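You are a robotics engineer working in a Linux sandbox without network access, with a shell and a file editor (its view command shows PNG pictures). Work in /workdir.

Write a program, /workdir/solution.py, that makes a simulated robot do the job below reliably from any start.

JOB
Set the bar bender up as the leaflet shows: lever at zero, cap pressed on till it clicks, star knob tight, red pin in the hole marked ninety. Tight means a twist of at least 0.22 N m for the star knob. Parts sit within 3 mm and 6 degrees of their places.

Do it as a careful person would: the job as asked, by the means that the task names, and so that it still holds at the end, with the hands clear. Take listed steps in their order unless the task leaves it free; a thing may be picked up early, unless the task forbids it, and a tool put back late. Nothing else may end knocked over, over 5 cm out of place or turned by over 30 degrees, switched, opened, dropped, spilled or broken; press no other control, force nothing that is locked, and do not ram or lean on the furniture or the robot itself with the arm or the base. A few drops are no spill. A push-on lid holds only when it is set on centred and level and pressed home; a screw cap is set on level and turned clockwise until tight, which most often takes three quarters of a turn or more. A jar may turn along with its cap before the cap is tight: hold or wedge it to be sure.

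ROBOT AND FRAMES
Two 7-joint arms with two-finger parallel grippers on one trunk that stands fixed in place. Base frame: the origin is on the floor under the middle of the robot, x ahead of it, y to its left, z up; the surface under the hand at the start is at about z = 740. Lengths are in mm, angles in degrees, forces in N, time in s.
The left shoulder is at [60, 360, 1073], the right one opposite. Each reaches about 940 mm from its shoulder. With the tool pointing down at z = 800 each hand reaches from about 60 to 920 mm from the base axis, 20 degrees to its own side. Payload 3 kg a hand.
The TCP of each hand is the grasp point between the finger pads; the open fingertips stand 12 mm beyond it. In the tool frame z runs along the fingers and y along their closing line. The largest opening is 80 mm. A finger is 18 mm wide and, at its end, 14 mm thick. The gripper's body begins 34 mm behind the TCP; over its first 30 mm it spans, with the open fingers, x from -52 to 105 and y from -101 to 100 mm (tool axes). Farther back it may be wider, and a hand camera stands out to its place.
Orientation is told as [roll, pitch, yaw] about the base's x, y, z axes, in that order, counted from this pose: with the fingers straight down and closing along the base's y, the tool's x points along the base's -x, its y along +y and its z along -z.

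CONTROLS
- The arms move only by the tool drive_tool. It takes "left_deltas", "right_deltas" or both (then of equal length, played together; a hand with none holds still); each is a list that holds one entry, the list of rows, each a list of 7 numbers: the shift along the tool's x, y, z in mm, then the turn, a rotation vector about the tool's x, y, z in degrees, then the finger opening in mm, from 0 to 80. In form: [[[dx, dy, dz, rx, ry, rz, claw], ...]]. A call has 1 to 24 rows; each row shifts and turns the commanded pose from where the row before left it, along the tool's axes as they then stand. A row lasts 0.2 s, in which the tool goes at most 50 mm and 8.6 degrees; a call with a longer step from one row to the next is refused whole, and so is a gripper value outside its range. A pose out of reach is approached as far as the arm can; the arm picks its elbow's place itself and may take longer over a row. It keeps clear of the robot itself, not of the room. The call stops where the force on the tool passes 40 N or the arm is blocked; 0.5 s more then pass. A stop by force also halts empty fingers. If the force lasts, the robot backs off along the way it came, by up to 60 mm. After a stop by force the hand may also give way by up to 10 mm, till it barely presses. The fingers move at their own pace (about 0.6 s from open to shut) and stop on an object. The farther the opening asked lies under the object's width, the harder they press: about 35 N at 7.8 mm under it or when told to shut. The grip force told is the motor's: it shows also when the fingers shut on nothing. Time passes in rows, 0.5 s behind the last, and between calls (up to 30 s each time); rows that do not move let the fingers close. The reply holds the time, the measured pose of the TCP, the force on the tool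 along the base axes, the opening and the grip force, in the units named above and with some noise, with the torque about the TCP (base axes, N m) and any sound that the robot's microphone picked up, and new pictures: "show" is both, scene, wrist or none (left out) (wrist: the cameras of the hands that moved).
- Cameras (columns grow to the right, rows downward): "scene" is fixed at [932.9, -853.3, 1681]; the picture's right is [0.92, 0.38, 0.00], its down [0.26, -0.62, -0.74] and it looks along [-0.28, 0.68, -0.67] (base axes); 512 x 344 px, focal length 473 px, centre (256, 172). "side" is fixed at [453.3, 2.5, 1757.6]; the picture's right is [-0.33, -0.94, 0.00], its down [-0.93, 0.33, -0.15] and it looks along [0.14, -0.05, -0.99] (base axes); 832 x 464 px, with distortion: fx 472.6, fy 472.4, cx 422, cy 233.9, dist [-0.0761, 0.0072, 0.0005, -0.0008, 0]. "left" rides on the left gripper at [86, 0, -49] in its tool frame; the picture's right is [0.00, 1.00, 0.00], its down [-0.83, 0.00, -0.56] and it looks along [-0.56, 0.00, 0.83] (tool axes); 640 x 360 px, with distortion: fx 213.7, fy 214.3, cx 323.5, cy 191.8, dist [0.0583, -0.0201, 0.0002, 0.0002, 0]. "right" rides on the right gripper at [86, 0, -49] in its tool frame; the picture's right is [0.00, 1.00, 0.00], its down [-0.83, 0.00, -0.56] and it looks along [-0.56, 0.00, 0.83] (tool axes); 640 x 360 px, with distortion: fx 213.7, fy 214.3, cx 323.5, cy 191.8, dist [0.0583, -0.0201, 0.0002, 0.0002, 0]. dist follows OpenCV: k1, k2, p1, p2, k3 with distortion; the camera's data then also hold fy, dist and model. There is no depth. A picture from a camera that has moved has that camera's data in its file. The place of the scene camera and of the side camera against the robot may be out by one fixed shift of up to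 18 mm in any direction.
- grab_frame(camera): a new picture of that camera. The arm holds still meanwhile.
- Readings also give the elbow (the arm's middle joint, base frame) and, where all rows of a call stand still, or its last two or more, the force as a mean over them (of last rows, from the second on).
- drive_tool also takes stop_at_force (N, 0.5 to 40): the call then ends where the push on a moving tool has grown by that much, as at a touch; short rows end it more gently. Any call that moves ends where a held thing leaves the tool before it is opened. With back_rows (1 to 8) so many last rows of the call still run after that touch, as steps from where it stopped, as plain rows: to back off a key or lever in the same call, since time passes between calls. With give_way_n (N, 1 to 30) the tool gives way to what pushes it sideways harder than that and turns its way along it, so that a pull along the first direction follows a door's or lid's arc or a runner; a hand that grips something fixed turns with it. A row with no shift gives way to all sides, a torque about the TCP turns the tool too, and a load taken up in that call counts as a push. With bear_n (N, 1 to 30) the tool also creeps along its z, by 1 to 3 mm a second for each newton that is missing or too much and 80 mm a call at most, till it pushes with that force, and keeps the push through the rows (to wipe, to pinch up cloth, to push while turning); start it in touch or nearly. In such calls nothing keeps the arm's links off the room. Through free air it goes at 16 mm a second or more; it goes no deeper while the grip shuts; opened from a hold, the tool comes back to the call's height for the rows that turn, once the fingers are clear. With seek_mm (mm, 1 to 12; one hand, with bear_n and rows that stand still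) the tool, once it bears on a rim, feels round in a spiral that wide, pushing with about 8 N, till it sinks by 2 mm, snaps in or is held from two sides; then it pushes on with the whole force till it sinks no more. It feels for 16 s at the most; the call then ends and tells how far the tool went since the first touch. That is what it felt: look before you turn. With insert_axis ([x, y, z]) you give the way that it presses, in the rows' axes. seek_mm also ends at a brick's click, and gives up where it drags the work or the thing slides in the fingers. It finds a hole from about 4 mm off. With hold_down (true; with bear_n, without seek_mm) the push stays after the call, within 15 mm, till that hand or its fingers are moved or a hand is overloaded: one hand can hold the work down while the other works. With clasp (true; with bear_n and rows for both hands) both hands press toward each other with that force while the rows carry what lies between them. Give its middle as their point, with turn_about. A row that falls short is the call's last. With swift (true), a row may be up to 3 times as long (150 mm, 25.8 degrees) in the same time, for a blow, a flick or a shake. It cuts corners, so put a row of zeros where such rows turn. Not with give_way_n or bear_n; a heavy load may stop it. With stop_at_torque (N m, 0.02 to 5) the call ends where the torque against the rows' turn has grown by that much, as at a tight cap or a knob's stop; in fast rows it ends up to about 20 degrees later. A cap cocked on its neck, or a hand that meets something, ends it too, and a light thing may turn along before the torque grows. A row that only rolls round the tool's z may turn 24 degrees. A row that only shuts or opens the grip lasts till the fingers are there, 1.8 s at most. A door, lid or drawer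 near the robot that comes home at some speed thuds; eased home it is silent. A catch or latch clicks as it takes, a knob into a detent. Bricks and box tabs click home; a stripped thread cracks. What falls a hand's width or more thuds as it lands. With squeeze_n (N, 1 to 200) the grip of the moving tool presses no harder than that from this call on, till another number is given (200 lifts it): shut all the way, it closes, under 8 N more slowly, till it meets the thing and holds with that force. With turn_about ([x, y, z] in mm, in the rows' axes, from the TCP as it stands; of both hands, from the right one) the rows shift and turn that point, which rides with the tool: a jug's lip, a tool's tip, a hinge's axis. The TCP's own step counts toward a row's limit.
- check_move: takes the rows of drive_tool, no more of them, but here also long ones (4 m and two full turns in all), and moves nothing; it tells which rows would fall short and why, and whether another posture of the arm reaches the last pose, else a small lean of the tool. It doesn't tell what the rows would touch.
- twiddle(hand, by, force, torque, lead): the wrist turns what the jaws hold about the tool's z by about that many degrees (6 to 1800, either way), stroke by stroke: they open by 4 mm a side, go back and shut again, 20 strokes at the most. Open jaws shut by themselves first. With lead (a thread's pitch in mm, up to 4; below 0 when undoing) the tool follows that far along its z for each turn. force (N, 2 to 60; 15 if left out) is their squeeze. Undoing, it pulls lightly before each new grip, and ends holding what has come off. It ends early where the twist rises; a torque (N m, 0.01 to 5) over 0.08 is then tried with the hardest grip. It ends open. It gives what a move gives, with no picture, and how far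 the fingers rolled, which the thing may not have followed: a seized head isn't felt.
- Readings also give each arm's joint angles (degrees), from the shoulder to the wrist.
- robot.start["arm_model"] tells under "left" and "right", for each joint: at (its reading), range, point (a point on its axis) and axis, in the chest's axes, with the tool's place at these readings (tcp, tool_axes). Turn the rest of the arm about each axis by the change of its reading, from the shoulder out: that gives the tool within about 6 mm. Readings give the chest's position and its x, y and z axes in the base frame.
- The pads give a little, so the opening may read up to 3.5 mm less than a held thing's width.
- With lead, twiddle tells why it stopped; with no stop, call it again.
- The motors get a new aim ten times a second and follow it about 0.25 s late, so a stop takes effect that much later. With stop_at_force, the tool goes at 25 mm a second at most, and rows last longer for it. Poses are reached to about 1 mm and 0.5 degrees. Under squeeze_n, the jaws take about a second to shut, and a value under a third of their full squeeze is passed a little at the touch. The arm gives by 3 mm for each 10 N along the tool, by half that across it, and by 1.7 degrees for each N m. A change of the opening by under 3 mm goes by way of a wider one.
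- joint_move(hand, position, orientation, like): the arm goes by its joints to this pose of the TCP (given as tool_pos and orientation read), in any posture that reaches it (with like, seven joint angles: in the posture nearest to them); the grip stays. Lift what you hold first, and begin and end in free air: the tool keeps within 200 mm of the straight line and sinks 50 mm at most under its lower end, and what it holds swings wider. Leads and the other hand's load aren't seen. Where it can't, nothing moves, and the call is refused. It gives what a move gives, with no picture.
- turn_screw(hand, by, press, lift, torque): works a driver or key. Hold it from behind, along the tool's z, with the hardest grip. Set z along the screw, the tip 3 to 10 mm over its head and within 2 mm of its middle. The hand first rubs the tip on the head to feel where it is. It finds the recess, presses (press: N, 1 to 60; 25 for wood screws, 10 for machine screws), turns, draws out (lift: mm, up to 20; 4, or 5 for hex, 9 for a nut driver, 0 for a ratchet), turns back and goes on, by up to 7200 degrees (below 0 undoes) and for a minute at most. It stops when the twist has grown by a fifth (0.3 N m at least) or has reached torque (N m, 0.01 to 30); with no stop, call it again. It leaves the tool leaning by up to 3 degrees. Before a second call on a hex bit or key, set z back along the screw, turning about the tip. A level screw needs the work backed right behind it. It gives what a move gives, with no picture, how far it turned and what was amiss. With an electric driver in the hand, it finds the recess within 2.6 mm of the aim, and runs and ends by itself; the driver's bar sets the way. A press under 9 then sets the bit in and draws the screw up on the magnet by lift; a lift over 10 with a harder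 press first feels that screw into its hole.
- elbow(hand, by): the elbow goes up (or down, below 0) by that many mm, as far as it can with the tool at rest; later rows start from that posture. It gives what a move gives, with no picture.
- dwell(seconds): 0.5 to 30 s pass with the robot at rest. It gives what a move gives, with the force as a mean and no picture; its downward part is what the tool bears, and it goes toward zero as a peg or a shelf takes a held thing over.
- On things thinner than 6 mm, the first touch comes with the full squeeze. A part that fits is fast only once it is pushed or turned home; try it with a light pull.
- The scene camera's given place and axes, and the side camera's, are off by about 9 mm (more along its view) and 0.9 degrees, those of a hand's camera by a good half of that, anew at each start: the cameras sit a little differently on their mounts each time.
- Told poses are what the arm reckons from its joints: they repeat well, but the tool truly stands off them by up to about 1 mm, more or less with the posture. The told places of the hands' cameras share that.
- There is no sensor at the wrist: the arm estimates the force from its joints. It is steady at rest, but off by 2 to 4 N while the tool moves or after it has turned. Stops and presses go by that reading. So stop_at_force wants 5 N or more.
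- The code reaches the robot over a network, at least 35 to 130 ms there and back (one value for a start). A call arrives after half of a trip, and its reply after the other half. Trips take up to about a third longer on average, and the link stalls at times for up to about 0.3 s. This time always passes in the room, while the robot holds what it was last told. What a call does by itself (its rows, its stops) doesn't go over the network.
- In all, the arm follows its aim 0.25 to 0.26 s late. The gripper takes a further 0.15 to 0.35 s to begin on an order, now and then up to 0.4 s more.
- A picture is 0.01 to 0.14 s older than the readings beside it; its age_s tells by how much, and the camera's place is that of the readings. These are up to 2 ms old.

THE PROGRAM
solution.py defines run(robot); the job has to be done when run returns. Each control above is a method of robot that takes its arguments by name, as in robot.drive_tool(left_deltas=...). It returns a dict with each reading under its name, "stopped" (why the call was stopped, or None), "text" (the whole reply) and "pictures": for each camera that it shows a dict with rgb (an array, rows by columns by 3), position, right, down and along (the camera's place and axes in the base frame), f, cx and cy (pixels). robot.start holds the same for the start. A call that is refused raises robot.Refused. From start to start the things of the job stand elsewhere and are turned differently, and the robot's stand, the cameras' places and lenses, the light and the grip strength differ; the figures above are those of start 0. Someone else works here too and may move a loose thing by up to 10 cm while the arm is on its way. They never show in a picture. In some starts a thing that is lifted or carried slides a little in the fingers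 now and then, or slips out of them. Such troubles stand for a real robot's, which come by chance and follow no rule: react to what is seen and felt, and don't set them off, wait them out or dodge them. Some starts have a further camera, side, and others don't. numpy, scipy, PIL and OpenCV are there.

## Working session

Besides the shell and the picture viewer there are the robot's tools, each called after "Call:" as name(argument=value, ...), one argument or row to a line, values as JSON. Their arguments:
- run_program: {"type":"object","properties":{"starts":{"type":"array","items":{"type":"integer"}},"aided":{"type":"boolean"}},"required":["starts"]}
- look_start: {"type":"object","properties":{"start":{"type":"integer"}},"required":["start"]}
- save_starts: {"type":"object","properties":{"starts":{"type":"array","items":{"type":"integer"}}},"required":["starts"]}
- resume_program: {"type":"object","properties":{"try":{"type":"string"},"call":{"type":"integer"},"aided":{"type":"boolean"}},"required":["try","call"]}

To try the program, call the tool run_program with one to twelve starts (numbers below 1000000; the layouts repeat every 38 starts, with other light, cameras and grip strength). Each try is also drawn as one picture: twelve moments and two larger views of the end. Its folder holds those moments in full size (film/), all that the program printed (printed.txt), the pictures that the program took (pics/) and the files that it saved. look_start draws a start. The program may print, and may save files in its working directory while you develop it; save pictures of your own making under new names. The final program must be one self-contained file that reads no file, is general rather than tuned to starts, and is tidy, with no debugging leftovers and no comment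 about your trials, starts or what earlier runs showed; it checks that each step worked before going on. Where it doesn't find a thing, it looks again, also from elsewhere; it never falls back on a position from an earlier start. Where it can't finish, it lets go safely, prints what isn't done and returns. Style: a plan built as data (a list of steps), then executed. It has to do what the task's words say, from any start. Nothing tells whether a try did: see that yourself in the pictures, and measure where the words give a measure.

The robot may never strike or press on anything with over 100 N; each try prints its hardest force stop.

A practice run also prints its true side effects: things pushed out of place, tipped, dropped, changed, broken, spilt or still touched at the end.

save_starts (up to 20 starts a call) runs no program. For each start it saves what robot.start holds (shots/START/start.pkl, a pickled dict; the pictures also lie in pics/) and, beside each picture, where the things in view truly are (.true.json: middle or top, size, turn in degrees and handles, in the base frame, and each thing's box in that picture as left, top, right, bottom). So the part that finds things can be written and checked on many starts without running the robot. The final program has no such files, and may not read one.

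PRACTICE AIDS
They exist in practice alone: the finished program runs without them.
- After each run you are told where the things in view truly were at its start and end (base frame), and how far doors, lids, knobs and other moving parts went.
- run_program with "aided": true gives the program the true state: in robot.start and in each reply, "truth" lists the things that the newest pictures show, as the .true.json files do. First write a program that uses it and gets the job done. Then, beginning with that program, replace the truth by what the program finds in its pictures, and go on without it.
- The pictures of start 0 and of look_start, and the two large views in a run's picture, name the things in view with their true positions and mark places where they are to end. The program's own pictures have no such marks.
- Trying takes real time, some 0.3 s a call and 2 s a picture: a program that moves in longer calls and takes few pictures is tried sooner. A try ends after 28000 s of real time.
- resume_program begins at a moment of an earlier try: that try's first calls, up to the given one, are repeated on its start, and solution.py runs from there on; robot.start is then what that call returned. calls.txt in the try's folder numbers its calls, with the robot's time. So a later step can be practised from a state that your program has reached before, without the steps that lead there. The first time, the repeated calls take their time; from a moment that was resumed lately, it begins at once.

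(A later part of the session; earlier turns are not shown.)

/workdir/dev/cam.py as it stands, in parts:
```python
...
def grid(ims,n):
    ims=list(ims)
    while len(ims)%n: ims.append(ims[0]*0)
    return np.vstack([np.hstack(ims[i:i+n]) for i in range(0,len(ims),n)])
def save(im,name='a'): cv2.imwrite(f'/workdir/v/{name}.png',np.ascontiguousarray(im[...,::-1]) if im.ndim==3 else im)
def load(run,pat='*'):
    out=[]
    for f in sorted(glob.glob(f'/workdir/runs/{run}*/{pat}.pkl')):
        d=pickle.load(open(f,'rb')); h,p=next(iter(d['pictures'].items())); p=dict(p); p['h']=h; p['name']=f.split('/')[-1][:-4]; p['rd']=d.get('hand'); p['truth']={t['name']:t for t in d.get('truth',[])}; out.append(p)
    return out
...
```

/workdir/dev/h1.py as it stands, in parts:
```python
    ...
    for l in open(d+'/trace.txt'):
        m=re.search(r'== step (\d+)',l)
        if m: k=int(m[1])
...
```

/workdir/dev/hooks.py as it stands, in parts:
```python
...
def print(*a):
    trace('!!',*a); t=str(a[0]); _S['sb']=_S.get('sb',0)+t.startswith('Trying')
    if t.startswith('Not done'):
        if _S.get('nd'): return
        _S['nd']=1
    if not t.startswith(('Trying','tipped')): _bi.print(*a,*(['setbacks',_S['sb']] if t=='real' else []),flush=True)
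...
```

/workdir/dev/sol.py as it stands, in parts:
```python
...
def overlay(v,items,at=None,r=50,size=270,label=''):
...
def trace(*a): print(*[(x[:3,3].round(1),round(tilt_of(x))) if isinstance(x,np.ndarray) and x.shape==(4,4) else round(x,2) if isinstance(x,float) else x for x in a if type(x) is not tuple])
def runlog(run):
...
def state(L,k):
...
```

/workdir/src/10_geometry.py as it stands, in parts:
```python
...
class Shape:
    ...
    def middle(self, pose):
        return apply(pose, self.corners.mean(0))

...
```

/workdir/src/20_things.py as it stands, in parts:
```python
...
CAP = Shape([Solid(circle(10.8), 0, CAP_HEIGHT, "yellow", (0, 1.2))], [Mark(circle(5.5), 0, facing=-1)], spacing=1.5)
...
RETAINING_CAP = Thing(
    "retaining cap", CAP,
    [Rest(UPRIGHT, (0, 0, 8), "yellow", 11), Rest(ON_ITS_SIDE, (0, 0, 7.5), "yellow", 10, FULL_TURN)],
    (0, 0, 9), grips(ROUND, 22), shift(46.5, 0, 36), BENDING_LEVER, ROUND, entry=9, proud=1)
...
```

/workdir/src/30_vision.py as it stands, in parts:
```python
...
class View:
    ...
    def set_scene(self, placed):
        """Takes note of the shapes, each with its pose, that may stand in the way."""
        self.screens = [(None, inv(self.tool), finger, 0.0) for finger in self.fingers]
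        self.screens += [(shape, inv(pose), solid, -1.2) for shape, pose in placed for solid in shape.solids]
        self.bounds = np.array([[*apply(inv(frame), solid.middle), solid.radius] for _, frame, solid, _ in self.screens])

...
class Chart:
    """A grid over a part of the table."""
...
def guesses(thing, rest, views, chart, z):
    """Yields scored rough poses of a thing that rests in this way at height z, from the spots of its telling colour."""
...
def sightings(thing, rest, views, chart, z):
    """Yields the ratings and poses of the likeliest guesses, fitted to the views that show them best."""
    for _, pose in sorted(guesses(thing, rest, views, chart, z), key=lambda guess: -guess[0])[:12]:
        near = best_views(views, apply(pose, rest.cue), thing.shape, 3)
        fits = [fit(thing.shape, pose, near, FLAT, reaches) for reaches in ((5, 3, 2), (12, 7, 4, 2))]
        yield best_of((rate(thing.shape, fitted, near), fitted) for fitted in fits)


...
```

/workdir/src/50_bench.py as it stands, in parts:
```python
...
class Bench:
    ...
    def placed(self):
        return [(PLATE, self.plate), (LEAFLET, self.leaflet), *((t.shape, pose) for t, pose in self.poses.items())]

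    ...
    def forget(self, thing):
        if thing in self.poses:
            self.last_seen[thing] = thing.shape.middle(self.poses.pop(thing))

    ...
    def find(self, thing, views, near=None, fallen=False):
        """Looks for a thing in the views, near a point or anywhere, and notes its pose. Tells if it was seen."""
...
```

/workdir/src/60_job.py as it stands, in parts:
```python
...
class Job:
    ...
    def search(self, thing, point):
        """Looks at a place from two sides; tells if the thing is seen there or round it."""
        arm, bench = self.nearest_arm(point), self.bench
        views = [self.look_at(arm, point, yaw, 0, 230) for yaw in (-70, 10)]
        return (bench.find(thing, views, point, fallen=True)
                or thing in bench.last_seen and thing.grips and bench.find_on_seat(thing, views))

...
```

```bash
cd /workdir; cat src/60_job.py
```

```text
# ---------------------------------------------------------------- the work

CALIBRATION_SIDES = ((30, 0, 235), (-20, 25, 240), (-70, 0, 200), (-100, 25, 235), (-150, 0, 220), (-20, -8, 200))
PECKS = ((0, 0), (1.3, 0), (-1.3, 0), (0, 1.3), (0, -1.3))
THREAD_PITCH = 1.25
TIGHT = 0.22
TORQUE_NOISE = 0.1
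ATTEMPTS = 8


class Job:
    """The robot at the bench, with the skills that the plan is made of."""

    def __init__(self, robot):
        self.link = Link(robot)
        self.arms = [Arm(self.link, side) for side in ("left", "right")]
        self.bench = Bench()
        self.views = {arm: [arm.view_of(robot.start)] for arm in self.arms}

    # ------------------------------------------------------------ getting about

    def travel(self, arm, goal):
        arm.move(*route(arm, self.bench.relief(), goal), pace=28 if arm.hold else 45)

    def park(self, arm):
        place = tool_pose((arm.shoulder[0] + 330, arm.shoulder[1] + 170 * arm.outward, self.bench.floor + 330))
        if arm.is_twisted():
            arm.rise(max(0, (place - arm.aim)[2, 3]))
            arm.drive(arm.track(arm.aim, place, 28))
        elif norm(step_between(arm.aim, place)) > 20:
            self.travel(arm, place)
        else:
            return
        arm.go_by_joints(place[:3, 3])

    def make_way_for(self, arm):
        for other in self.arms:
            if other is not arm or other.is_twisted():
                self.park(other)

    def withdraw(self):
        if self.bench.plate is not None:
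            self.make_way_for(None)

    def nearest_arm(self, point):
        return min(self.arms, key=lambda arm: norm(arm.shoulder - point) + 0.2 * norm(arm.aim[:3, 3] - point))

    def look(self, arm):
        view = arm.look()
        held = [(arm.hold.thing.shape, arm.pose @ arm.hold.pose)] if arm.hold else []
        view.set_scene(self.bench.placed() + held)
        return view

    def look_at(self, arm, point, yaw, lean, distance):
        """A view of the point from about this side and distance, as near as the hand can safely come."""
        sight = tool_pose(point, yaw * arm.outward, lean) @ CAMERA_MOUNT
        wanted = pose_of(sight[:3, :3], point) @ shift(z=-distance) @ inv(CAMERA_MOUNT)
        homeward = unit((arm.shoulder - point) * (1, 1, 0))
        relief = self.bench.relief()
        for back in sorted(range(-200, 400, 10), key=lambda back: max(back, -2 * back)):
            pose = shift(*back * homeward + 0.3 * abs(back) * Z) @ wanted
            roomy = relief.room(hand_points(arm, pose, WIDE_OPEN) - 25 * Z) == MARGINS[-1]
            if roomy and arm.posture(pose).spare > 25 and not arm.shuns(pose):
                self.make_way_for(arm)
                arm.claw = WIDE_OPEN
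                self.travel(arm, pose)
                return self.look(arm)
        raise Setback("there is no place to look from")

    # ------------------------------------------------------------ getting to know the bench

    def find_fixtures(self):
        for ahead in (-70, 140, -70, 0):
            views = sum(self.views.values(), [])
            plate = best_of(find_fixture(BASE, view, TABLE_Z + PLATE_THICKNESS) for view in views)
            leaflet = best_of(find_fixture(SHEET, view, TABLE_Z) for view in views)
            trace("fixtures", *plate, *leaflet)
            if plate[0] > SURE and leaflet[0] > FAINT:
                self.bench.plate, self.bench.leaflet = level(plate[1]), level(leaflet[1])
                return
            for arm in self.arms:
                arm.move(shift(x=ahead) @ arm.aim)
                self.views[arm] = [arm.look()]
        raise Setback("they are not in sight")

    def calibrate(self, arm):
        """Finds how the camera sits on the hand, from views of the plate; returns the plate's pose for this arm."""
        rough, matches = self.bench.plate, []
        views = [self.look_at(arm, apply(rough, (10, -10, 0)), *side) for side in CALIBRATION_SIDES]
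        for view in views:
            rating, seen = fit_nearby(PLATE, rough, view)
            if rating > 0.55:
                matches.append(match_edges(PLATE, fit(PLATE, seen, [view], (5, 5, 5, 2, 2, 2), (2, 2)), view, 2))
        if len(matches) < len(views) - 1:
            raise Setback(f"the {arm.side} camera does not make out the plate")

        def misses(values):
            for view in views:
                view.mount = nudged(CAMERA_MOUNT, values[6:])
            return np.concatenate([match.misses(nudged(rough, values[:6])) for match in matches])

        values, weights = np.zeros(12), np.concatenate([match.weights for match in matches])
        for scale in (20, 3, 1, 1):
            values = robust_solve(misses, weights, values, (20, 20, 20, 0, 0, 5, 6, 6, 6, 1, 1, 1), scale)
        trace("mount", len(matches), values[6:], nudged(rough, values[:6]), np.median(abs(misses(values))))
        if np.median(np.abs(misses(values))) > 1:
            raise Setback(f"the {arm.side} camera's views of the plate disagree")
        arm.mount = nudged(CAMERA_MOUNT, values[6:])
        self.views[arm][1:] = views
        return nudged(rough, values[:6])

    def calibrate_cameras(self):
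        """Calibrates each camera, looks over its half of the table, and makes both arms agree on the plate."""
        bench, plates = self.bench, []
        for arm in self.arms:
            bench.plate = self.calibrate(arm)
            plates.append(bench.plate)
            for x, y, yaw in ((780, 310, -30), (560, 260, 0)):
                point = np.array([x, bench.plate[1, 3] + y * arm.outward, bench.floor])
                self.views[arm].append(self.look_at(arm, point, yaw, 0, 290))
        if norm((plates[0] - plates[1])[:3, 3]) > 3.5:
            raise Setback("the two cameras disagree about the plate")
        bench.plate = nudged(plates[0], step_between(*plates) / 2)
        for arm, plate in zip(self.arms, plates):
            arm.offset = bench.plate[:3, 3] - plate[:3, 3]
            arm.aim = shift(*arm.offset) @ arm.aim
            for view in self.views[arm]:
                view.tool, view.mount = shift(*arm.offset) @ view.tool, arm.mount

    def survey(self):
        bench, views = self.bench, sum(self.views.values(), [])
        bench.leaflet = fit(LEAFLET, shift(z=bench.floor - bench.leaflet[2, 3]) @ bench.leaflet, views,
                            (15, 15, 1, 0, 0, 3), (8, 5, 3))
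        trace("leaflet", bench.leaflet)
        for thing in THINGS:
            bench.find(thing, views)
        for thing in THINGS:
            self.locate(thing)
        self.views.clear()

    def search(self, thing, point):
        """Looks at a place from two sides; tells if the thing is seen there or round it."""
        arm, bench = self.nearest_arm(point), self.bench
        views = [self.look_at(arm, point, yaw, 0, 230) for yaw in (-70, 10)]
        return (bench.find(thing, views, point, fallen=True)
                or thing in bench.last_seen and thing.grips and bench.find_on_seat(thing, views))

    def locate(self, thing):
        """Searches for a thing whose place isn't known, first where it was last seen. Tells if it is known then."""
        bench = self.bench
        first = bench.last_seen.get(thing, bench.plate[:3, 3])
        others = (np.array([x, y, bench.floor]) for x in (500, 780) for y in (-420, -140, 140, 420))
        for point in [first, *sorted(others, key=lambda other: norm(other - first))]:
            if thing not in bench.poses and self.search(thing, point):
                glimpsed = thing.shape.middle(bench.poses[thing])
                if norm((glimpsed - point)[:2]) > 50:
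                    bench.forget(thing)
                    self.search(thing, glimpsed)
        return thing in bench.poses

    # ------------------------------------------------------------ taking a part

    def feasible(self, propose):
        """The first transfer that `propose` comes up with and that the robot finds within its reach, or None."""
        for transfer in itertools.islice(iter(propose, None), 12):
            arm = transfer.take.arm
            trace("plan", arm.side, transfer.cost, transfer.take.pose, transfer.take.opening, transfer.leave.pose)
            self.make_way_for(arm)
            if arm.can_visit(*(shift(z=z) @ end.pose for end in (transfer.take, transfer.leave) for z in (80, 0))):
                return transfer
        return None

    def give_up(self, take, thing, reason):
        """Ends a try at a part, so that the next one looks for it afresh and takes it another way."""
        take.arm.shunned.append(take.pose)
        self.bench.forget(thing)
        raise Setback(reason)

    def close_in(self, thing, take):
        """Brings the open fingers round a part, checking on it and its neighbours on the way down."""
        arm, bench = take.arm, self.bench
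        planned, views = bench.poses[thing], []
        over = thing.shape.heights(planned)[1] + 8 - apply(take.pose, finger_points(WIDE_OPEN))[:, 2].min()
        arm.claw = WIDE_OPEN
        self.travel(arm, shift(z=max(over + 35, bench.floor + 100 - take.pose[2, 3])) @ take.pose)
        for height in (over, 0):
            views.append(self.look(arm))
            if not bench.follow(thing, views):
                self.give_up(take, thing, f"the {thing.name} is not seen where it was")
            for other in bench.loose() if height else ():
                if other is not thing and norm((bench.poses[other] - planned)[:2, 3]) < 130:
                    bench.follow(other, views)
            grasp = stance(arm, bench.relief(thing), bench.poses[thing] @ inv(planned) @ take.pose, take.width,
                           TAKING_GAPS)
            if not grasp or norm(step_between(take.pose, grasp.pose)) > 8:
                raise Setback(f"the {thing.name} or a thing beside it lies differently now")
            if arm.claw != grasp.opening:
                arm.set_claw(grasp.opening)
            if height:
                arm.move(shift(z=height) @ grasp.pose, pace=15)
            elif not arm.creep(grasp.pose, 12):
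                self.give_up(grasp, thing, f"the fingers met something on the way down to the {thing.name}")

    def pick(self, thing, take):
        arm, bench = take.arm, self.bench
        self.close_in(thing, take)
        pose = bench.poses[thing]
        bench.forget(thing)
        arm.set_claw(0)
        trace("grip", arm.opening, arm.reading("gripper_force"), apply(inv(arm.pose) @ pose, thing.pinch))
        if abs(arm.opening - take.width + 1) > 3.5:
            self.give_up(take, thing, f"the fingers did not close on the {thing.name}")
        held = inv(arm.pose) @ pose
        arm.hold = Hold(thing, shift(y=-apply(held, thing.pinch)[1]) @ held, arm.opening)

    def measure_hold(self, arm):
        """Looks how the part sits in the fingers now, for it may have slid."""
        hold, views = arm.hold, [self.look(arm)]
        rating, pose = best_of(refit(hold.thing.shape, shift(z=-sunk) @ arm.pose @ hold.pose, views, HELD, SLID, arm.pose)
                               for sunk in (0, 4, 8))
        trace("hold", rating, step_between(hold.pose, inv(arm.pose) @ pose), arm.opening, ("truth", hold.thing, pose),
              "plate", step_between(self.bench.plate, fit(PLATE, self.bench.plate, views, (3, 3, 0, 0, 0, 1)))[[0, 1, 5]])
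        if rating < FAINT or not arm.still_holds():
            raise Setback(f"the {hold.thing.name} is not in the fingers as it was")
        hold.pose = inv(arm.pose) @ pose

    # ------------------------------------------------------------ setting it down

    def insert(self, arm, goal):
        """Lowers the held part into its place, feeling for the fit where it doesn't go straight in."""
        thing = arm.hold.thing

        def over(height, x=0.0, y=0.0):
            return shift(x, y, height) @ goal @ inv(arm.hold.pose)

        def left_to_go():
            if not arm.still_holds():
                raise Setback(f"the {thing.name} slipped from the fingers")
            return (arm.pose - over(thing.proud))[2, 3]

        self.travel(arm, over(thing.entry + 24))
        for aside in PECKS:
            self.measure_hold(arm)
            for height in (14, 8, 2):
                arm.move(over(thing.entry + height, *aside), pace=3)
            trace("line", step_between(over(thing.entry + 2, *aside), arm.pose))
            arm.creep(over(thing.proud - 2, *aside), 8)
            trace("down", step_between(over(thing.proud), arm.pose), arm.reading("ft_force"))
            if 1.5 < left_to_go() < thing.entry - thing.proud - 3:
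                arm.creep(shift(z=-left_to_go() - 2) @ arm.pose, 14)
                trace("again", step_between(over(thing.proud), arm.pose), arm.reading("ft_force"))
            if left_to_go() > 2.5 and thing.seek:
                arm.pause(3, bear_n=10, seek_mm=thing.seek, insert_axis=(-arm.aim[2, :3]).tolist())
                trace("seek", step_between(over(thing.proud), arm.pose))
            if left_to_go() < 2.5:
                return
            arm.rise(thing.entry - thing.proud + 24 - left_to_go())
        raise Setback(f"the {thing.name} does not go into its place")

    def release(self, arm, opening):
        thing, pose = arm.hold.thing, arm.pose @ arm.hold.pose
        arm.set_claw(opening)
        self.bench.poses[thing], arm.hold = pose, None
        arm.rise(50)

    def set_down(self, arm, transfer):
        """Stands the held part on the open table, and looks how it has come to rest."""
        thing, tool = arm.hold.thing, transfer.goal @ inv(arm.hold.pose)
        self.travel(arm, shift(z=20) @ tool)
        arm.creep(tool, 8)
        self.release(arm, transfer.leave.opening)
        self.bench.forget(thing)
        self.locate(thing)

    def put_aside(self, thing):
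        transfer = self.feasible(lambda: best_detour(self.arms, self.bench, thing))
        if not transfer:
            for arm in self.arms:
                arm.shunned.clear()
            self.bench.forget(thing)
            raise Setback(f"the fingers can't get at the {thing.name}")
        arm = transfer.take.arm
        self.pick(thing, transfer.take)
        self.travel(arm, shift(z=60) @ transfer.leave.pose)
        self.measure_hold(arm)
        self.set_down(arm, transfer)

    def check_seated(self, arm, *things):
        """Looks, from further sides if need be, whether these parts are in their places."""
        bench, views = self.bench, [self.look(arm)]
        for thing in things:
            sides = [(10, 0), (-80, 0), (-30, -20)]
            while not (bench.find_on_seat(thing, views) and bench.is_seated(thing)):
                if not sides:
                    raise Setback(f"the {thing.name} is not seen in its place")
                views.append(self.look_at(arm, apply(bench.seat(thing), thing.pinch), *sides.pop(0), 190))

    def recover(self):
        """Empties the hands after a setback: a part that is still held is stood on the table."""
        for arm in self.arms:
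            if arm.hold and not arm.still_holds():
                below = arm.hold.thing.shape.middle(arm.pose @ arm.hold.pose)
                self.bench.last_seen[arm.hold.thing], arm.hold = np.r_[below[:2], self.bench.floor], None
            if arm.hold:
                self.make_way_for(arm)
                here = Stance(arm, arm.pose, arm.hold.width, arm.opening, 0)
                transfer = cheapest(set_downs(self.bench, self.bench.relief(), here, arm.hold))
                if not transfer:
                    arm.shunned.clear()
                    raise Setback(f"there is no room to put the {arm.hold.thing.name} down")
                self.set_down(arm, transfer)
            elif arm.claw < arm.opening - 3:
                arm.set_claw(arm.opening + 8)

    # ------------------------------------------------------------ the steps of the leaflet

    def clear_the_way(self, thing):
        for other in THINGS:
            if other in self.bench.last_seen:
                self.locate(other)
        for other in self.bench.in_the_way(thing):
            self.put_aside(other)

    def install(self, thing):
        """Puts a part in its place; one that can't go there in one move is first stood on the open table."""
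        bench = self.bench
        for _ in range(ATTEMPTS):
            if not self.locate(thing):
                raise Setback(f"the {thing.name} is nowhere to be seen")
            if bench.is_seated(thing):
                return
            if thing in bench.last_seen and thing is not BENDING_LEVER:
                self.zero_lever()  # a part that has fallen or jammed may have pushed it round
            transfer = self.feasible(
                lambda: best_transfer(self.arms, bench.relief(thing), thing, bench.poses[thing], bench.seat(thing)))
            if not transfer:
                self.put_aside(thing)
                continue
            arm = transfer.take.arm
            self.pick(thing, transfer.take)
            self.link.sounds = ""
            self.insert(arm, transfer.goal)
            self.release(arm, transfer.leave.opening)
            try:
                self.check_seated(arm, thing)
            except Setback:
                bench.forget(thing)
                raise
        raise Setback(f"the {thing.name} keeps ending up where it can't be used")

    def zero_lever(self):
        """Checks that the lever points at zero, and swings it there by its handle if not."""
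        bench, seat = self.bench, self.bench.seat(BENDING_LEVER)
        middle = apply(seat, (110, 0, 10))
        for _ in range(3):
            arm = self.nearest_arm(middle)
            self.look_at(arm, middle, 0, 0, 200)
            self.check_seated(arm, BENDING_LEVER)
            pose = bench.poses[BENDING_LEVER]
            angle = yaw_of(inv(seat) @ pose)
            if abs(angle) < 0.7:
                return
            transfer = self.feasible(
                lambda: best_transfer(self.arms, bench.relief(BENDING_LEVER), LEVER_HANDLE, pose, seat))
            if not transfer:
                raise Setback("the fingers can't get at the lever's handle")
            arm, take = transfer.take.arm, transfer.take
            self.straddle(take)
            arm.set_claw(0)
            swings = np.linspace(0, -angle, int(abs(angle)) + 3)
            arm.drive([seat @ turn(z=swing) @ inv(seat) @ take.pose for swing in swings], stop_at_force=15)
            arm.set_claw(transfer.leave.opening)
        raise Setback("the lever does not stay at zero")

    def straddle(self, take):
        """Brings the open fingers down round a part that sits on the bender."""
        arm = take.arm
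        self.make_way_for(arm)
        arm.claw = take.opening
        self.travel(arm, shift(z=40) @ take.pose)
        arm.move(shift(z=25) @ take.pose, pace=5)
        if not arm.creep(take.pose, 12):
            arm.shunned.append(take.pose)
            raise Setback("the fingers met something on the way down")

    def press_cap(self):
        """Presses on the cap with the shut fingertips, harder each time, till it has been heard to click."""
        bench = self.bench
        seat, relief = bench.seat(RETAINING_CAP), bench.relief(RETAINING_CAP)
        over = (*seat[:2, 3], CAP.heights(seat)[1] + RETAINING_CAP.proud + FINGERTIP + 2)
        press = cheapest(stance(arm, relief, tool_pose(over, yaw), 0, LEAVING_GAPS) for arm in self.arms for yaw in ROUND)
        if not press:
            raise Setback("the fingers can't get at the cap")
        arm = press.arm
        self.straddle(replace(press, opening=0))
        for depth in (12, 15, 18):
            arm.drive(arm.track(arm.aim, shift(z=-depth) @ press.pose, 1, ease=False), stop_at_force=32)
            trace("press", step_between(press.pose, arm.pose), arm.reading("ft_force"))
            clicked = self.link.sounds.rfind("snap") > self.link.sounds.rfind("pop")
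            if clicked:
                break
        arm.rise(50)
        arm.set_claw(WIDE_OPEN)
        self.check_seated(arm, RETAINING_CAP)
        if not clicked:
            raise Setback("the cap has not clicked")

    def measure_twist(self, arm):
        """The least twist that the knob is shown to stand, by the wrist's torque with the fingers shut and open."""
        def torque_after_a_nudge():
            arm.drive([arm.aim @ turn(z=1), arm.aim @ turn(z=2)])
            return arm.reading("torque")[2]

        opening, twists = arm.claw, [0.0]
        idle = np.mean([torque_after_a_nudge() for _ in range(7)][1:])
        arm.set_claw(0, squeeze=30)
        while len(twists) < 18 and max(twists) < 1.25 * TIGHT:
            twists.append(torque_after_a_nudge() - idle - TORQUE_NOISE)
        arm.set_claw(opening)
        trace("twist", idle, np.array(twists))
        return max(twists)

    def tighten_knob(self):
        bench = self.bench
        seat, relief = bench.seat(STAR_KNOB), bench.relief(STAR_KNOB)
        height = np.clip((bench.poses[STAR_KNOB] - seat)[2, 3], 0, STAR_KNOB.proud)
        take = cheapest(take for arm in self.arms for take in takes(arm, relief, STAR_KNOB, seat, 0))
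        if not take:
            raise Setback("the fingers can't get at the knob")
        arm = take.arm
        self.straddle(replace(take, pose=shift(z=height) @ take.pose))
        for _ in range(4):
            reply = self.link.call("twiddle", hand=arm.side, by=900, force=20, torque=1.6 * TIGHT, lead=THREAD_PITCH)
            arm.aim, arm.claw = arm.pose, take.opening
            arm.unwind()
            height = max(0, height - abs(reply["fingers rolled"]) / 360 * THREAD_PITCH)
            arm.move(tool_pose(take.pose[:3, 3] + height * Z, yaw_of(arm.aim @ FINGERS_DOWN)), pace=1)
            trace("unwound", arm.pose, arm.reading("joint angles"))
            if reply["stopped"]:
                break
        twist = self.measure_twist(arm)
        arm.rise(50)
        self.check_seated(arm, STAR_KNOB)
        if (bench.poses[STAR_KNOB] - seat)[2, 3] > 2.5:
            raise Setback("the knob has not run down its thread")
        if twist < TIGHT:
            raise Setback(f"the knob stands a twist of only {twist:.2f} N m")

    def inspect(self):
        point = self.bench.plate[:3, 3]
        arm = self.nearest_arm(point)
        self.look_at(arm, point, -60, 0, 220)
        self.check_seated(arm, RETAINING_CAP, STAR_KNOB, STOP_BLOCK, ANGLE_PIN)


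# ---------------------------------------------------------------- the plan

@dataclass
class Step:
    aim: str
    skill: Callable
    things: tuple = ()


PLAN = [
    Step("find the base plate and the leaflet", Job.find_fixtures),
    Step("calibrate the hand cameras", Job.calibrate_cameras),
    Step("find the parts", Job.survey),
    Step("make room for the lever", Job.clear_the_way, (BENDING_LEVER,)),
    Step("put the lever on the post", Job.install, (BENDING_LEVER,)),
    Step("set the lever to zero", Job.zero_lever),
    Step("put the counter roller on the lever's stud", Job.install, (COUNTER_ROLLER,)),
    Step("put the cap on the stud", Job.install, (RETAINING_CAP,)),
    Step("press the cap till it clicks", Job.press_cap),
    Step("put the forming roll on the post", Job.install, (FORMING_ROLL,)),
    Step("put the washer on the post", Job.install, (NYLON_WASHER,)),
    Step("put the star knob on the post", Job.install, (STAR_KNOB,)),
    Step("tighten the star knob", Job.tighten_knob),
    Step("put the stop block on its dowels", Job.install, (STOP_BLOCK,)),
    Step("put the red pin in the hole marked 90", Job.install, (ANGLE_PIN,)),
    Step("see that the lever is still at zero", Job.zero_lever),
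    Step("inspect the bender", Job.inspect),
]
LAST_STEP = Step("take the hands away", Job.withdraw)


def perform(job, step):
    """Tries a step till it has worked; tells if it has."""
    for _ in range(ATTEMPTS):
        try:
            job.recover()
            step.skill(job, *step.things)
            return True
        except Setback as setback:
            print(f"Trying to {step.aim}: {setback}.")
    return False


def run(robot):
    job = Job(robot)
    left_undone = list(itertools.dropwhile(lambda step: perform(job, step), PLAN))
    if not perform(job, LAST_STEP):
        left_undone.append(LAST_STEP)
    for step in left_undone:
        print(f"Not done: {step.aim}.")
    if not left_undone:
        print("The bar bender is set up.")
```

```bash
cd /workdir/dev; cat sol.py; cat show.py; cat ed.py; cat x2.py; cat sb.sh sum.sh
```

```text
import glob as _g
exec(compile(''.join(open(f).read() for f in sorted(_g.glob('/workdir/src/*.py'))),'solution','exec'))
import pickle,json,time,sys
from cam import load,start,truth,grid,save
from base import rmat
np.set_printoptions(suppress=True,precision=2,linewidth=170)
def toolpose(rd,h): return pose_of(rmat(rd[h+'_orientation']),rd[h+'_tool_pos'])
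def true_pose(t):
    P=shift(*t['centre'][:2],t['foot_top_z'][0])@turn(z=t['yaw'])
    return P@shift(-106.5) if t['name']=='bending lever' else P
def overlay(v,items,at=None,r=50,size=270,label=''):
    if at is None: s=size/640; M=np.array([[-s,0,s*639],[0,-s,s*359]]); sz=(size,int(360*s))
    else:
        u=v.project(np.array(at,float)); r=r*214/max(30,(inv(v.tool@v.mount)@[*at,1])[2]); s=size/2/r; M=np.array([[-s,0,s*(u[0]+r)],[0,-s,s*(u[1]+r)]]); sz=(size,size)
    im=cv2.warpAffine(v.rgb.astype(np.uint8),M,sz,flags=cv2.INTER_CUBIC)
    for k,(sh,P) in enumerate(items):
        p,_=sh.seen_edges(P,v)
        for q in v.project(apply(P,p))@M[:,:2].T+M[:,2]:
            cv2.circle(im,(int(round(q[0])),int(round(q[1]))),0 if s<1.5 else 1,(0,255,0),-1)
    cv2.putText(im,label,(2,12),0,.42,(0,255,255),1)
    return im
SH={'forming roll':ROLL,'counter roller':ROLLER,'star knob':KNOB,'retaining cap':CAP,'nylon washer':WASHER,'stop block':BLOCK,'angle pin':PIN,'bending lever':LEVER,'pin block':HOLDER}
def trace(*a): print(*[(x[:3,3].round(1),round(tilt_of(x))) if isinstance(x,np.ndarray) and x.shape==(4,4) else round(x,2) if isinstance(x,float) else x for x in a if type(x) is not tuple])
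def runlog(run):
    r,_,st=str(run).partition('.');d=sorted(_g.glob(f'/workdir/runs/{int(r):03d}_start{st or "*"}'))[0];L=pickle.load(open(d+'/log.pkl','rb'))
    fs=[f for f in sorted(_g.glob(d+'/pics/*.png'),key=lambda f:int(f.split('/')[-1].split('_')[0])) if '/000_' not in f and f.endswith(('left.png','right.png'))];k=len(fs)-sum(e['n']>0 for e in L['views'])
    for e in L['views']:
        if e['n']==0: e['file']=f"{d}/pics/000_{e['side']}.png"
        else: e['file']=fs[k] if k<len(fs) else None;k+=1
    def V(i):
        e=L['views'][i];m,o=L['cal'][e['side']]
        v=View({**e['pic'],'rgb':cv2.imread(e['file'])[...,::-1]},shift(*o)@e['told'],m,e['opening']);v.e=e;return v
    L['V']=V;L['dir']=d;return L
class FakeRobot:
    Refused=ValueError
    def __init__(s,k): s.start=pickle.load(open(f'/workdir/shots/{k}/start.pkl','rb'))
_FIX=pickle.load(open('/workdir/dev/fix.pkl','rb'))
ORDER=(BENDING_LEVER,COUNTER_ROLLER,RETAINING_CAP,FORMING_ROLL,NYLON_WASHER,STAR_KNOB,STOP_BLOCK,ANGLE_PIN)
def world(k,upto=None):
    link=Link(FakeRobot(k));arms=[Arm(link,s) for s in('left','right')];b=Bench()
    b.plate=shift(*_FIX[k][0],756);b.leaflet=_FIX[k][1];T=truth(k)
    for t in THINGS:
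        if t.name in T: b.poses[t]=true_pose(T[t.name])
    for t in ORDER:
        if upto is None or t is upto: break
        b.poses[t]=b.seat(t)
    return arms,b
def fp(a):
    b=a@FINGERS_DOWN; return f"<{a[0,3]:.0f} {a[1,3]:.0f} {a[2,3]:.1f} yaw {np.degrees(np.arctan2(-b[0,1],b[1,1])):.0f} lean {np.degrees(np.arcsin(b[2,0])):.0f}>"
def ft(t): return t and f"{t.take.arm.side} cost {t.cost:.1f} take {fp(t.take.pose)} {t.take.cost:.1f} leave {fp(t.leave.pose)} {t.leave.cost:.1f} tilt {tilt_of(t.goal):.0f}"

def state(L,k):
    import io,base64
    src=open('/workdir/dev/hooks.py').read();G=dict(globals());G['_S']={'link':None};G['_pk']=pickle
    exec(src[src.index('import io as _io'):src.index('def _state(')],G)
    A,D,R=G['_U'](io.BytesIO(base64.b64decode(L['states'][k][2]))).load()
    G['_S']['arms']={a.side:a for a in map(G['_dec'],A)};j=object.__new__(Job);j.__dict__.update(G['_dec'](D))
    j.link=object.__new__(Link);j.link.readings=R
    for a in j.arms: a.link=j.link
    return j
from sol import *
ims=[]
for a in sys.argv[1:]:
    run,*vs=a.split(',');L=runlog(run)
    for i in vs: ims.append(overlay(L['V'](int(i)),[],None,0,480,run+' v'+i))
save(grid(ims,min(3,len(ims)) if len(ims)!=4 else 2))
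def sub(p,*pairs):
    import glob
    p=glob.glob('/workdir/src/'+p+'*')[0] if p[0].isdigit() else '/workdir/'+p; s=open(p).read()
    for a,b in zip(pairs[::2],pairs[1::2]):
        if type(a) is tuple:
            assert s.count(a[0])==1,(p,a,s.count(a[0])); i=s.index(a[0]); j=s.index(a[1],i); s=s[:i]+b+s[j:]
        else:
            assert s.count(a)==1,(p,a,s.count(a)); s=s.replace(a,b)
    open(p,'w').write(s)

def _tip(self,thing,target):
    bench=self.bench; rng=np.random.default_rng(int(abs(bench.plate[0,3]*1e4))+len(thing.name)+target)
    if target==180 and rng.random()<0.35: return
    if not self.locate(thing): return
    rel=bench.relief(thing); pose=bench.poses[thing]; opts=[]
    for arm in self.arms:
        for l1,l2 in ((34,-51),(-51,34),(20,-51),(-42,34),(10,-51)):
            for t in takes(arm,rel,thing,pose,l1):
                opts.append((t.cost+abs(tilt_of(tool_pose((0,0,0),0,l2)@inv(t.pose)@pose)-target)/4+rng.random()*3,t,l2))
    for c,t,l2 in sorted(opts,key=lambda o:o[0])[:40]:
        arm=t.arm;hold=inv(t.pose)@pose
        for k in range(30):
            tool=tool_pose((rng.uniform(450,750),rng.uniform(-100,400)*arm.outward,0),rng.uniform(0,360),l2)
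            tool=shift(z=bench.floor-min(thing.shape.heights(tool@hold)[0]-1,apply(tool,finger_points(80))[:,2].min()-3))@tool
            s=stance(arm,rel,tool,t.width,LEAVING_GAPS)
            if s and s.cost<9 and rel.room(apply(tool@hold,skin_points(thing.shape))+Z)>=20: break
        else: continue
        self.make_way_for(arm)
        if not arm.can_visit(*(shift(z=z)@p for p in (t.pose,tool) for z in (80,0))): continue
        self.pick(thing,t); self.travel(arm,shift(z=20)@tool); arm.creep(tool,8); self.release(arm,s.opening); bench.forget(thing)
        print('tipped',thing.name,target); return
for _t,_ts in ((COUNTER_ROLLER,(90,)),(RETAINING_CAP,(90,180)),(FORMING_ROLL,(90,)),(STAR_KNOB,(90,180)),(STOP_BLOCK,(90,)),(ANGLE_PIN,(90,))):
    _i=[i for i,s in enumerate(PLAN) if s.skill is Job.install and s.things==(_t,)][0]
    PLAN[_i:_i]=[Step('tip '+_t.name,_tip,(_t,a)) for a in _ts]
_i=[i for i,s in enumerate(PLAN) if s.skill is Job.install][0]
def _tiplever(self):
    if np.sin(self.bench.plate[0,3]*7)>-0.5: _tip(self,BENDING_LEVER,90)

def _askew(self,a): BENDING_LEVER.seat=turn(z=-90+a*np.sin(self.bench.plate[1,3]))
_i=[i for i,s in enumerate(PLAN) if s.skill is Job.install][0]
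PLAN[_i:_i+1]=[Step('askew',_askew,(12,)),PLAN[_i],Step('askew',_askew,(0,))]
for d in /workdir/runs/$1_start*; do echo "--- ${d##*/}"; grep -E "!! (Try|tipped)" $d/trace.txt | sed -e 's/ (stopped in row.*hand)//' -e 's/; the commanded.*//' -e 's/!! Trying to [^:]*://' | uniq -c -f3 | cut -c6-130; done
for d in /workdir/runs/$1_start*; do echo "--- ${d##*/}"; grep -E "!! Try|heard|twist \S+ \[|press \[|seek|again|on seat bending" $d/trace.txt | grep -v "left the tool {" | sed -e 's/; the commanded.*//' -e "s/drive_tool {'stop_at_force': //" | cut -c1-${2:-150}; done
```

```bash
cd /workdir/dev; cat > h2.py <<'E'
from sol import *
A={(r,i):p for r,i,p in pickle.load(open('caps0.pkl','rb'))};B={(r,i):p for r,i,p in pickle.load(open('caps.pkl','rb'))}
ims=[]
for key in [('024.9',58),('027.14',114)]:
    L=runlog(key[0])
    print(key,A[key][:3,2],B[key][:3,2])
    for i in (key[1]-1,key[1]):
        v=L['V'](i);at=CAP.middle(B[key]);print(v.e['truth'].get('retaining cap'))
        ims+= [overlay(v,[],at,25,250,f'{key[0]} v{i}'),overlay(v,[(CAP,A[key])],at,25,250,'old'),overlay(v,[(CAP,B[key])],at,25,250,'new')]
save(grid(ims,6))
E
python3 h2.py; grep -n -A14 " v58 find retaining" ../runs/024_start9/trace.txt | cut -c1-190; grep -n -A12 " v114 find retaining" ../runs/027_start14/trace.txt | cut -c1-190
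```

```text
('024.9', 58) [ 0.18  0.98 -0.  ] [-0.18 -0.98  0.  ]
{'name': 'retaining cap', 'centre': [559.0, -49.0, 751.0], 'size': [22.0, 22.0, 15.0], 'yaw': -12.0, 'tilt': 90, 'foot_top_z': [736.0, 765.0]}
{'name': 'retaining cap', 'centre': [559.0, -49.0, 751.0], 'size': [22.0, 22.0, 15.0], 'yaw': -12.0, 'tilt': 90, 'foot_top_z': [736.0, 765.0]}
('027.14', 114) [-0.5   0.87  0.  ] [-0.81 -0.59  0.  ]
{'name': 'retaining cap', 'centre': [514.0, 93.0, 751.0], 'size': [22.0, 22.0, 15.0], 'yaw': 30.0, 'tilt': 90, 'foot_top_z': [737.0, 765.0]}
{'name': 'retaining cap', 'centre': [514.0, 93.0, 751.0], 'size': [22.0, 22.0, 15.0], 'yaw': 30.0, 'tilt': 90, 'foot_top_z': [737.0, 765.0]}
102:593s c234 v58 find retaining cap 0.79 <558.0 -55.6 750.3 yaw -95.1 tilt 90> True E[0.3 0.7 -0.7 tilt 90/90]
103-617s c244 v59 follow retaining cap 0.62 0.62 [-0.60 0.14 0 0 0 -1.14] E[-0.1 0.8 -0.7 tilt 89/90]
104-621s c247 v60 follow retaining cap 0.55 0.49 [-0.16 0.10 0 0 0 -0.29] E[-0.3 0.9 -0.7 tilt 89/90]
105-626s c249 v60 grip 21.10 39.9 [5.83 -2.04 11.52]
106-638s c253 v60 !! tipped retaining cap 180
107-638s c253 v60 == step 13 put the cap on the stud
108-648s c257 v62 find retaining cap 0.75 <497.5 -49.3 739.5 yaw 0.0> True E[-0.5 -0.3 -0.1]
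109-648s c257 v62 plan left 3.96 <497.5 -49.3 754.3 yaw -40.0 lean 0 v> 40 <704.9 -17.0 806.3 yaw -39.9 lean 0 v>
110-661s c264 v63 follow retaining cap 0.90 0.90 [-0.01 0.10 0 0 0 0] E[-0.5 -0.3 -0.1]
111-665s c267 v64 follow retaining cap 0.88 0.89 [0.25 -0.29 0 0 0 0] E[-0.3 -0.5 -0.1]
112-670s c269 v64 grip 20.70 39.8 [-0.59 -0.37 6.11]
113-675s c271 v65 hold 0.87 [0.31 -0.09 -0.60 -0.01 -0.06 0] 20.70 E[-0.7 -0.7 -0.3] plate [-0.45 0.03 0.08]
114-679s c274 v65 line [0.01 -0.07 0.20 -0.03 -0.05 -0.14]
115-682s c275 v65 down [0.41 -0.57 0.70 -0.02 -0.19 -0.14] [-0.20 -0.30 5.10]
116-683s c276 v65   * drive_tool {'squeeze_n': 200}  {'heard': 'snap'} [1.0, -1.3, 1.0] [0.02, 0.08, 0.06] 29.80
260:1539s c559 v114 find retaining cap 0.74 <517.2 88.2 750.4 yaw 127.5 tilt 90> True E[-0.5 1.6 -0.6 tilt 89/90]
261-1539s c559 v114 plan right 14.65 <508.3 103.6 756.9 yaw 120.0 lean -51 v> 40 <707.3 -121.9 809.4 yaw 110.1 lean 39 v>
262-1549s c566 v115 follow retaining cap 0.92 0.92 [0.01 -0.48 0 0 0 -0.95] E[-0.4 1.2 -0.6 tilt 90/90]
263-1549s c566 v115 follow forming roll 0.68 0.68 [-0.31 -0.06 0 0 0 0] E[-0.1 0.4 -0.4]
264-1553s c569 v116 follow retaining cap 0.87 0.84 [-0.07 0.01 0 0 0 0.38] E[-0.5 1.2 -0.6 tilt 90/90]
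265-1558s c571 v116 grip 20.80 22.0 [0.43 -0.10 11.65]
266-1565s c573 v117 hold 0.66 [0.70 0.14 -0.86 -0.10 2.13 0.08] 20.80 E[0.1 -0.0 0.4 tilt 2/179] plate [-0.08 -0.41 -0.23]
267-1569s c576 v117 line [0.24 0.14 -0.22 -0.09 -0.13 -0.16]
268-1571s c577 v117   * drive_tool {'stop_at_force': 8} row 6 (right hand): touch {} [0.3, -1.6, 1.2] [0.16, 0.13, -0.04] 20.80
269-1571s c577 v117 down [0.64 -0.36 8.38 0.26 0.08 -0.19] [0.30 -1.60 1.20]
270-1588s c578 v117   * drive_tool {'bear_n': 10, 'seek_mm': 4.0}  {'the right tool went since the first touch': [-0.3, 0.0, -0.1]} [-1.3, -3.3, 9.3] [0.1, 0.08, -0.1] 20.80
271-1588s c578 v117 seek [0.34 -0.06 8.08 0.07 0.01 -1.09]
272-1590s c580 v118 hold 0.74 [0.13 0.03 -0.07 0.08 0.01 -0.07] 20.80 E[0.6 -0.5 -0.3 tilt 0/178] plate [-0.22 -1.40 -0.02]
```

View /workdir/v/a.png

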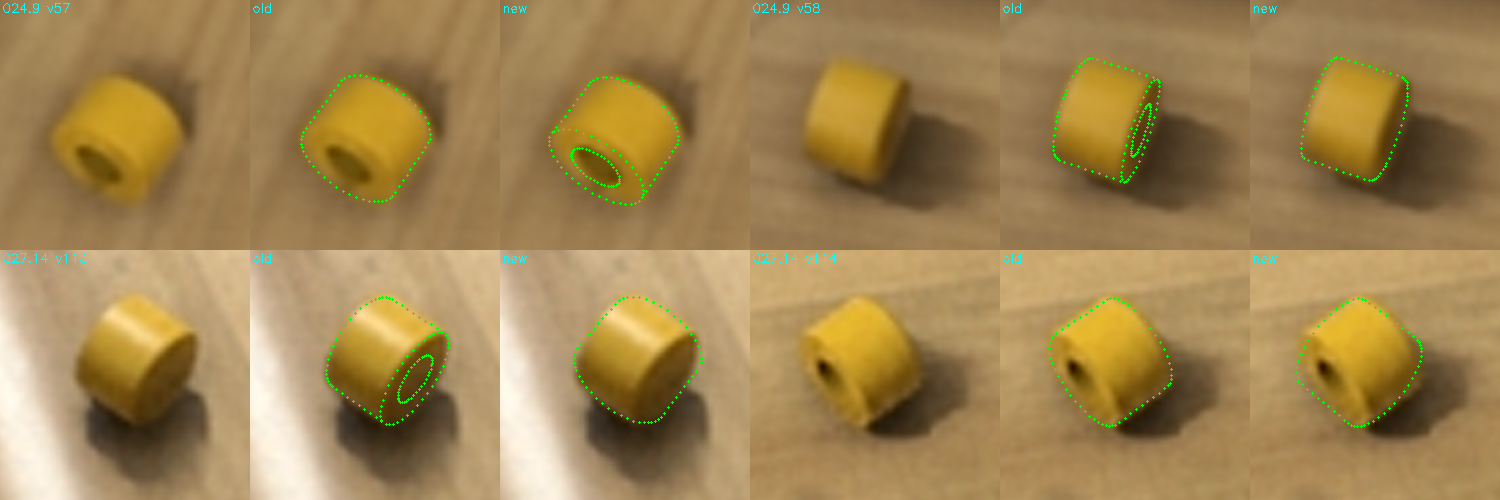

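```bash
cd /workdir/dev; cat > h3.py <<'E'
from sol import *
L=runlog('27.14');th=RETAINING_CAP
import re
k=None
for l in open(L['dir']+'/trace.txt'):
    m=re.search(r'== step (\d+)',l)
    if m:k=int(m[1])
    if ' v114 find' in l: break
b=state(L,k).bench;b.forget(th);vs=[L['V'](113),L['V'](114)]
for near in ([517.2,88.2,750],[514,93,750],[510,90,750],[520,100,750]):
    b.forget(th);b.find(th,vs,np.array(near),True);print(b.poses[th][:3,2])
near=[517.2,88.2,750]
b.forget(th)
for v in vs: v.set_scene(b.placed())
chart=Chart(*((v-220,v+220) for v in near[:2]),cell=2)
for rest in th.rests:
    for s,p in sorted(guesses(th,rest,vs,chart,b.floor),key=lambda g:-g[0])[:12]: print('g',round(s,3),CAP.middle(p),p[:3,2])
    for s,p in sightings(th,rest,vs,chart,b.floor): print('s',round(s,2),CAP.middle(p),p[:3,2])
E
python3 h3.py
```

```text
find retaining cap 0.74 (array([519.3,  98.6, 750.4]), 90) True
[-0.81 -0.59  0.  ]
find retaining cap 0.79 (array([510. , 100.5, 750.4]), 90) True
[ 0.52 -0.86  0.  ]
find retaining cap 0.79 (array([510. , 100.5, 750.4]), 90) True
[ 0.52 -0.86  0.  ]
find retaining cap 0.79 (array([510. , 100.5, 750.4]), 90) True
[ 0.52 -0.86  0.  ]
g 0.436 [515.2   94.   751.04] [0. 0. 1.]
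s 0.33 [514.64  95.23 751.04] [ 0. -0.  1.]
g 0.543 [510.41  96.99 750.39] [-0.71  0.71  0.  ]
g 0.534 [509.78  96.17 750.39] [-0.87  0.5   0.  ]
g 0.532 [509.78  92.23 750.39] [-0.87 -0.5   0.  ]
s 0.73 [511.46  98.07 750.39] [-0.51  0.86  0.  ]
s 0.74 [511.47  98.04 750.39] [-0.52  0.85  0.  ]
s 0.74 [510.04  91.87 750.39] [-0.82 -0.58  0.  ]
```

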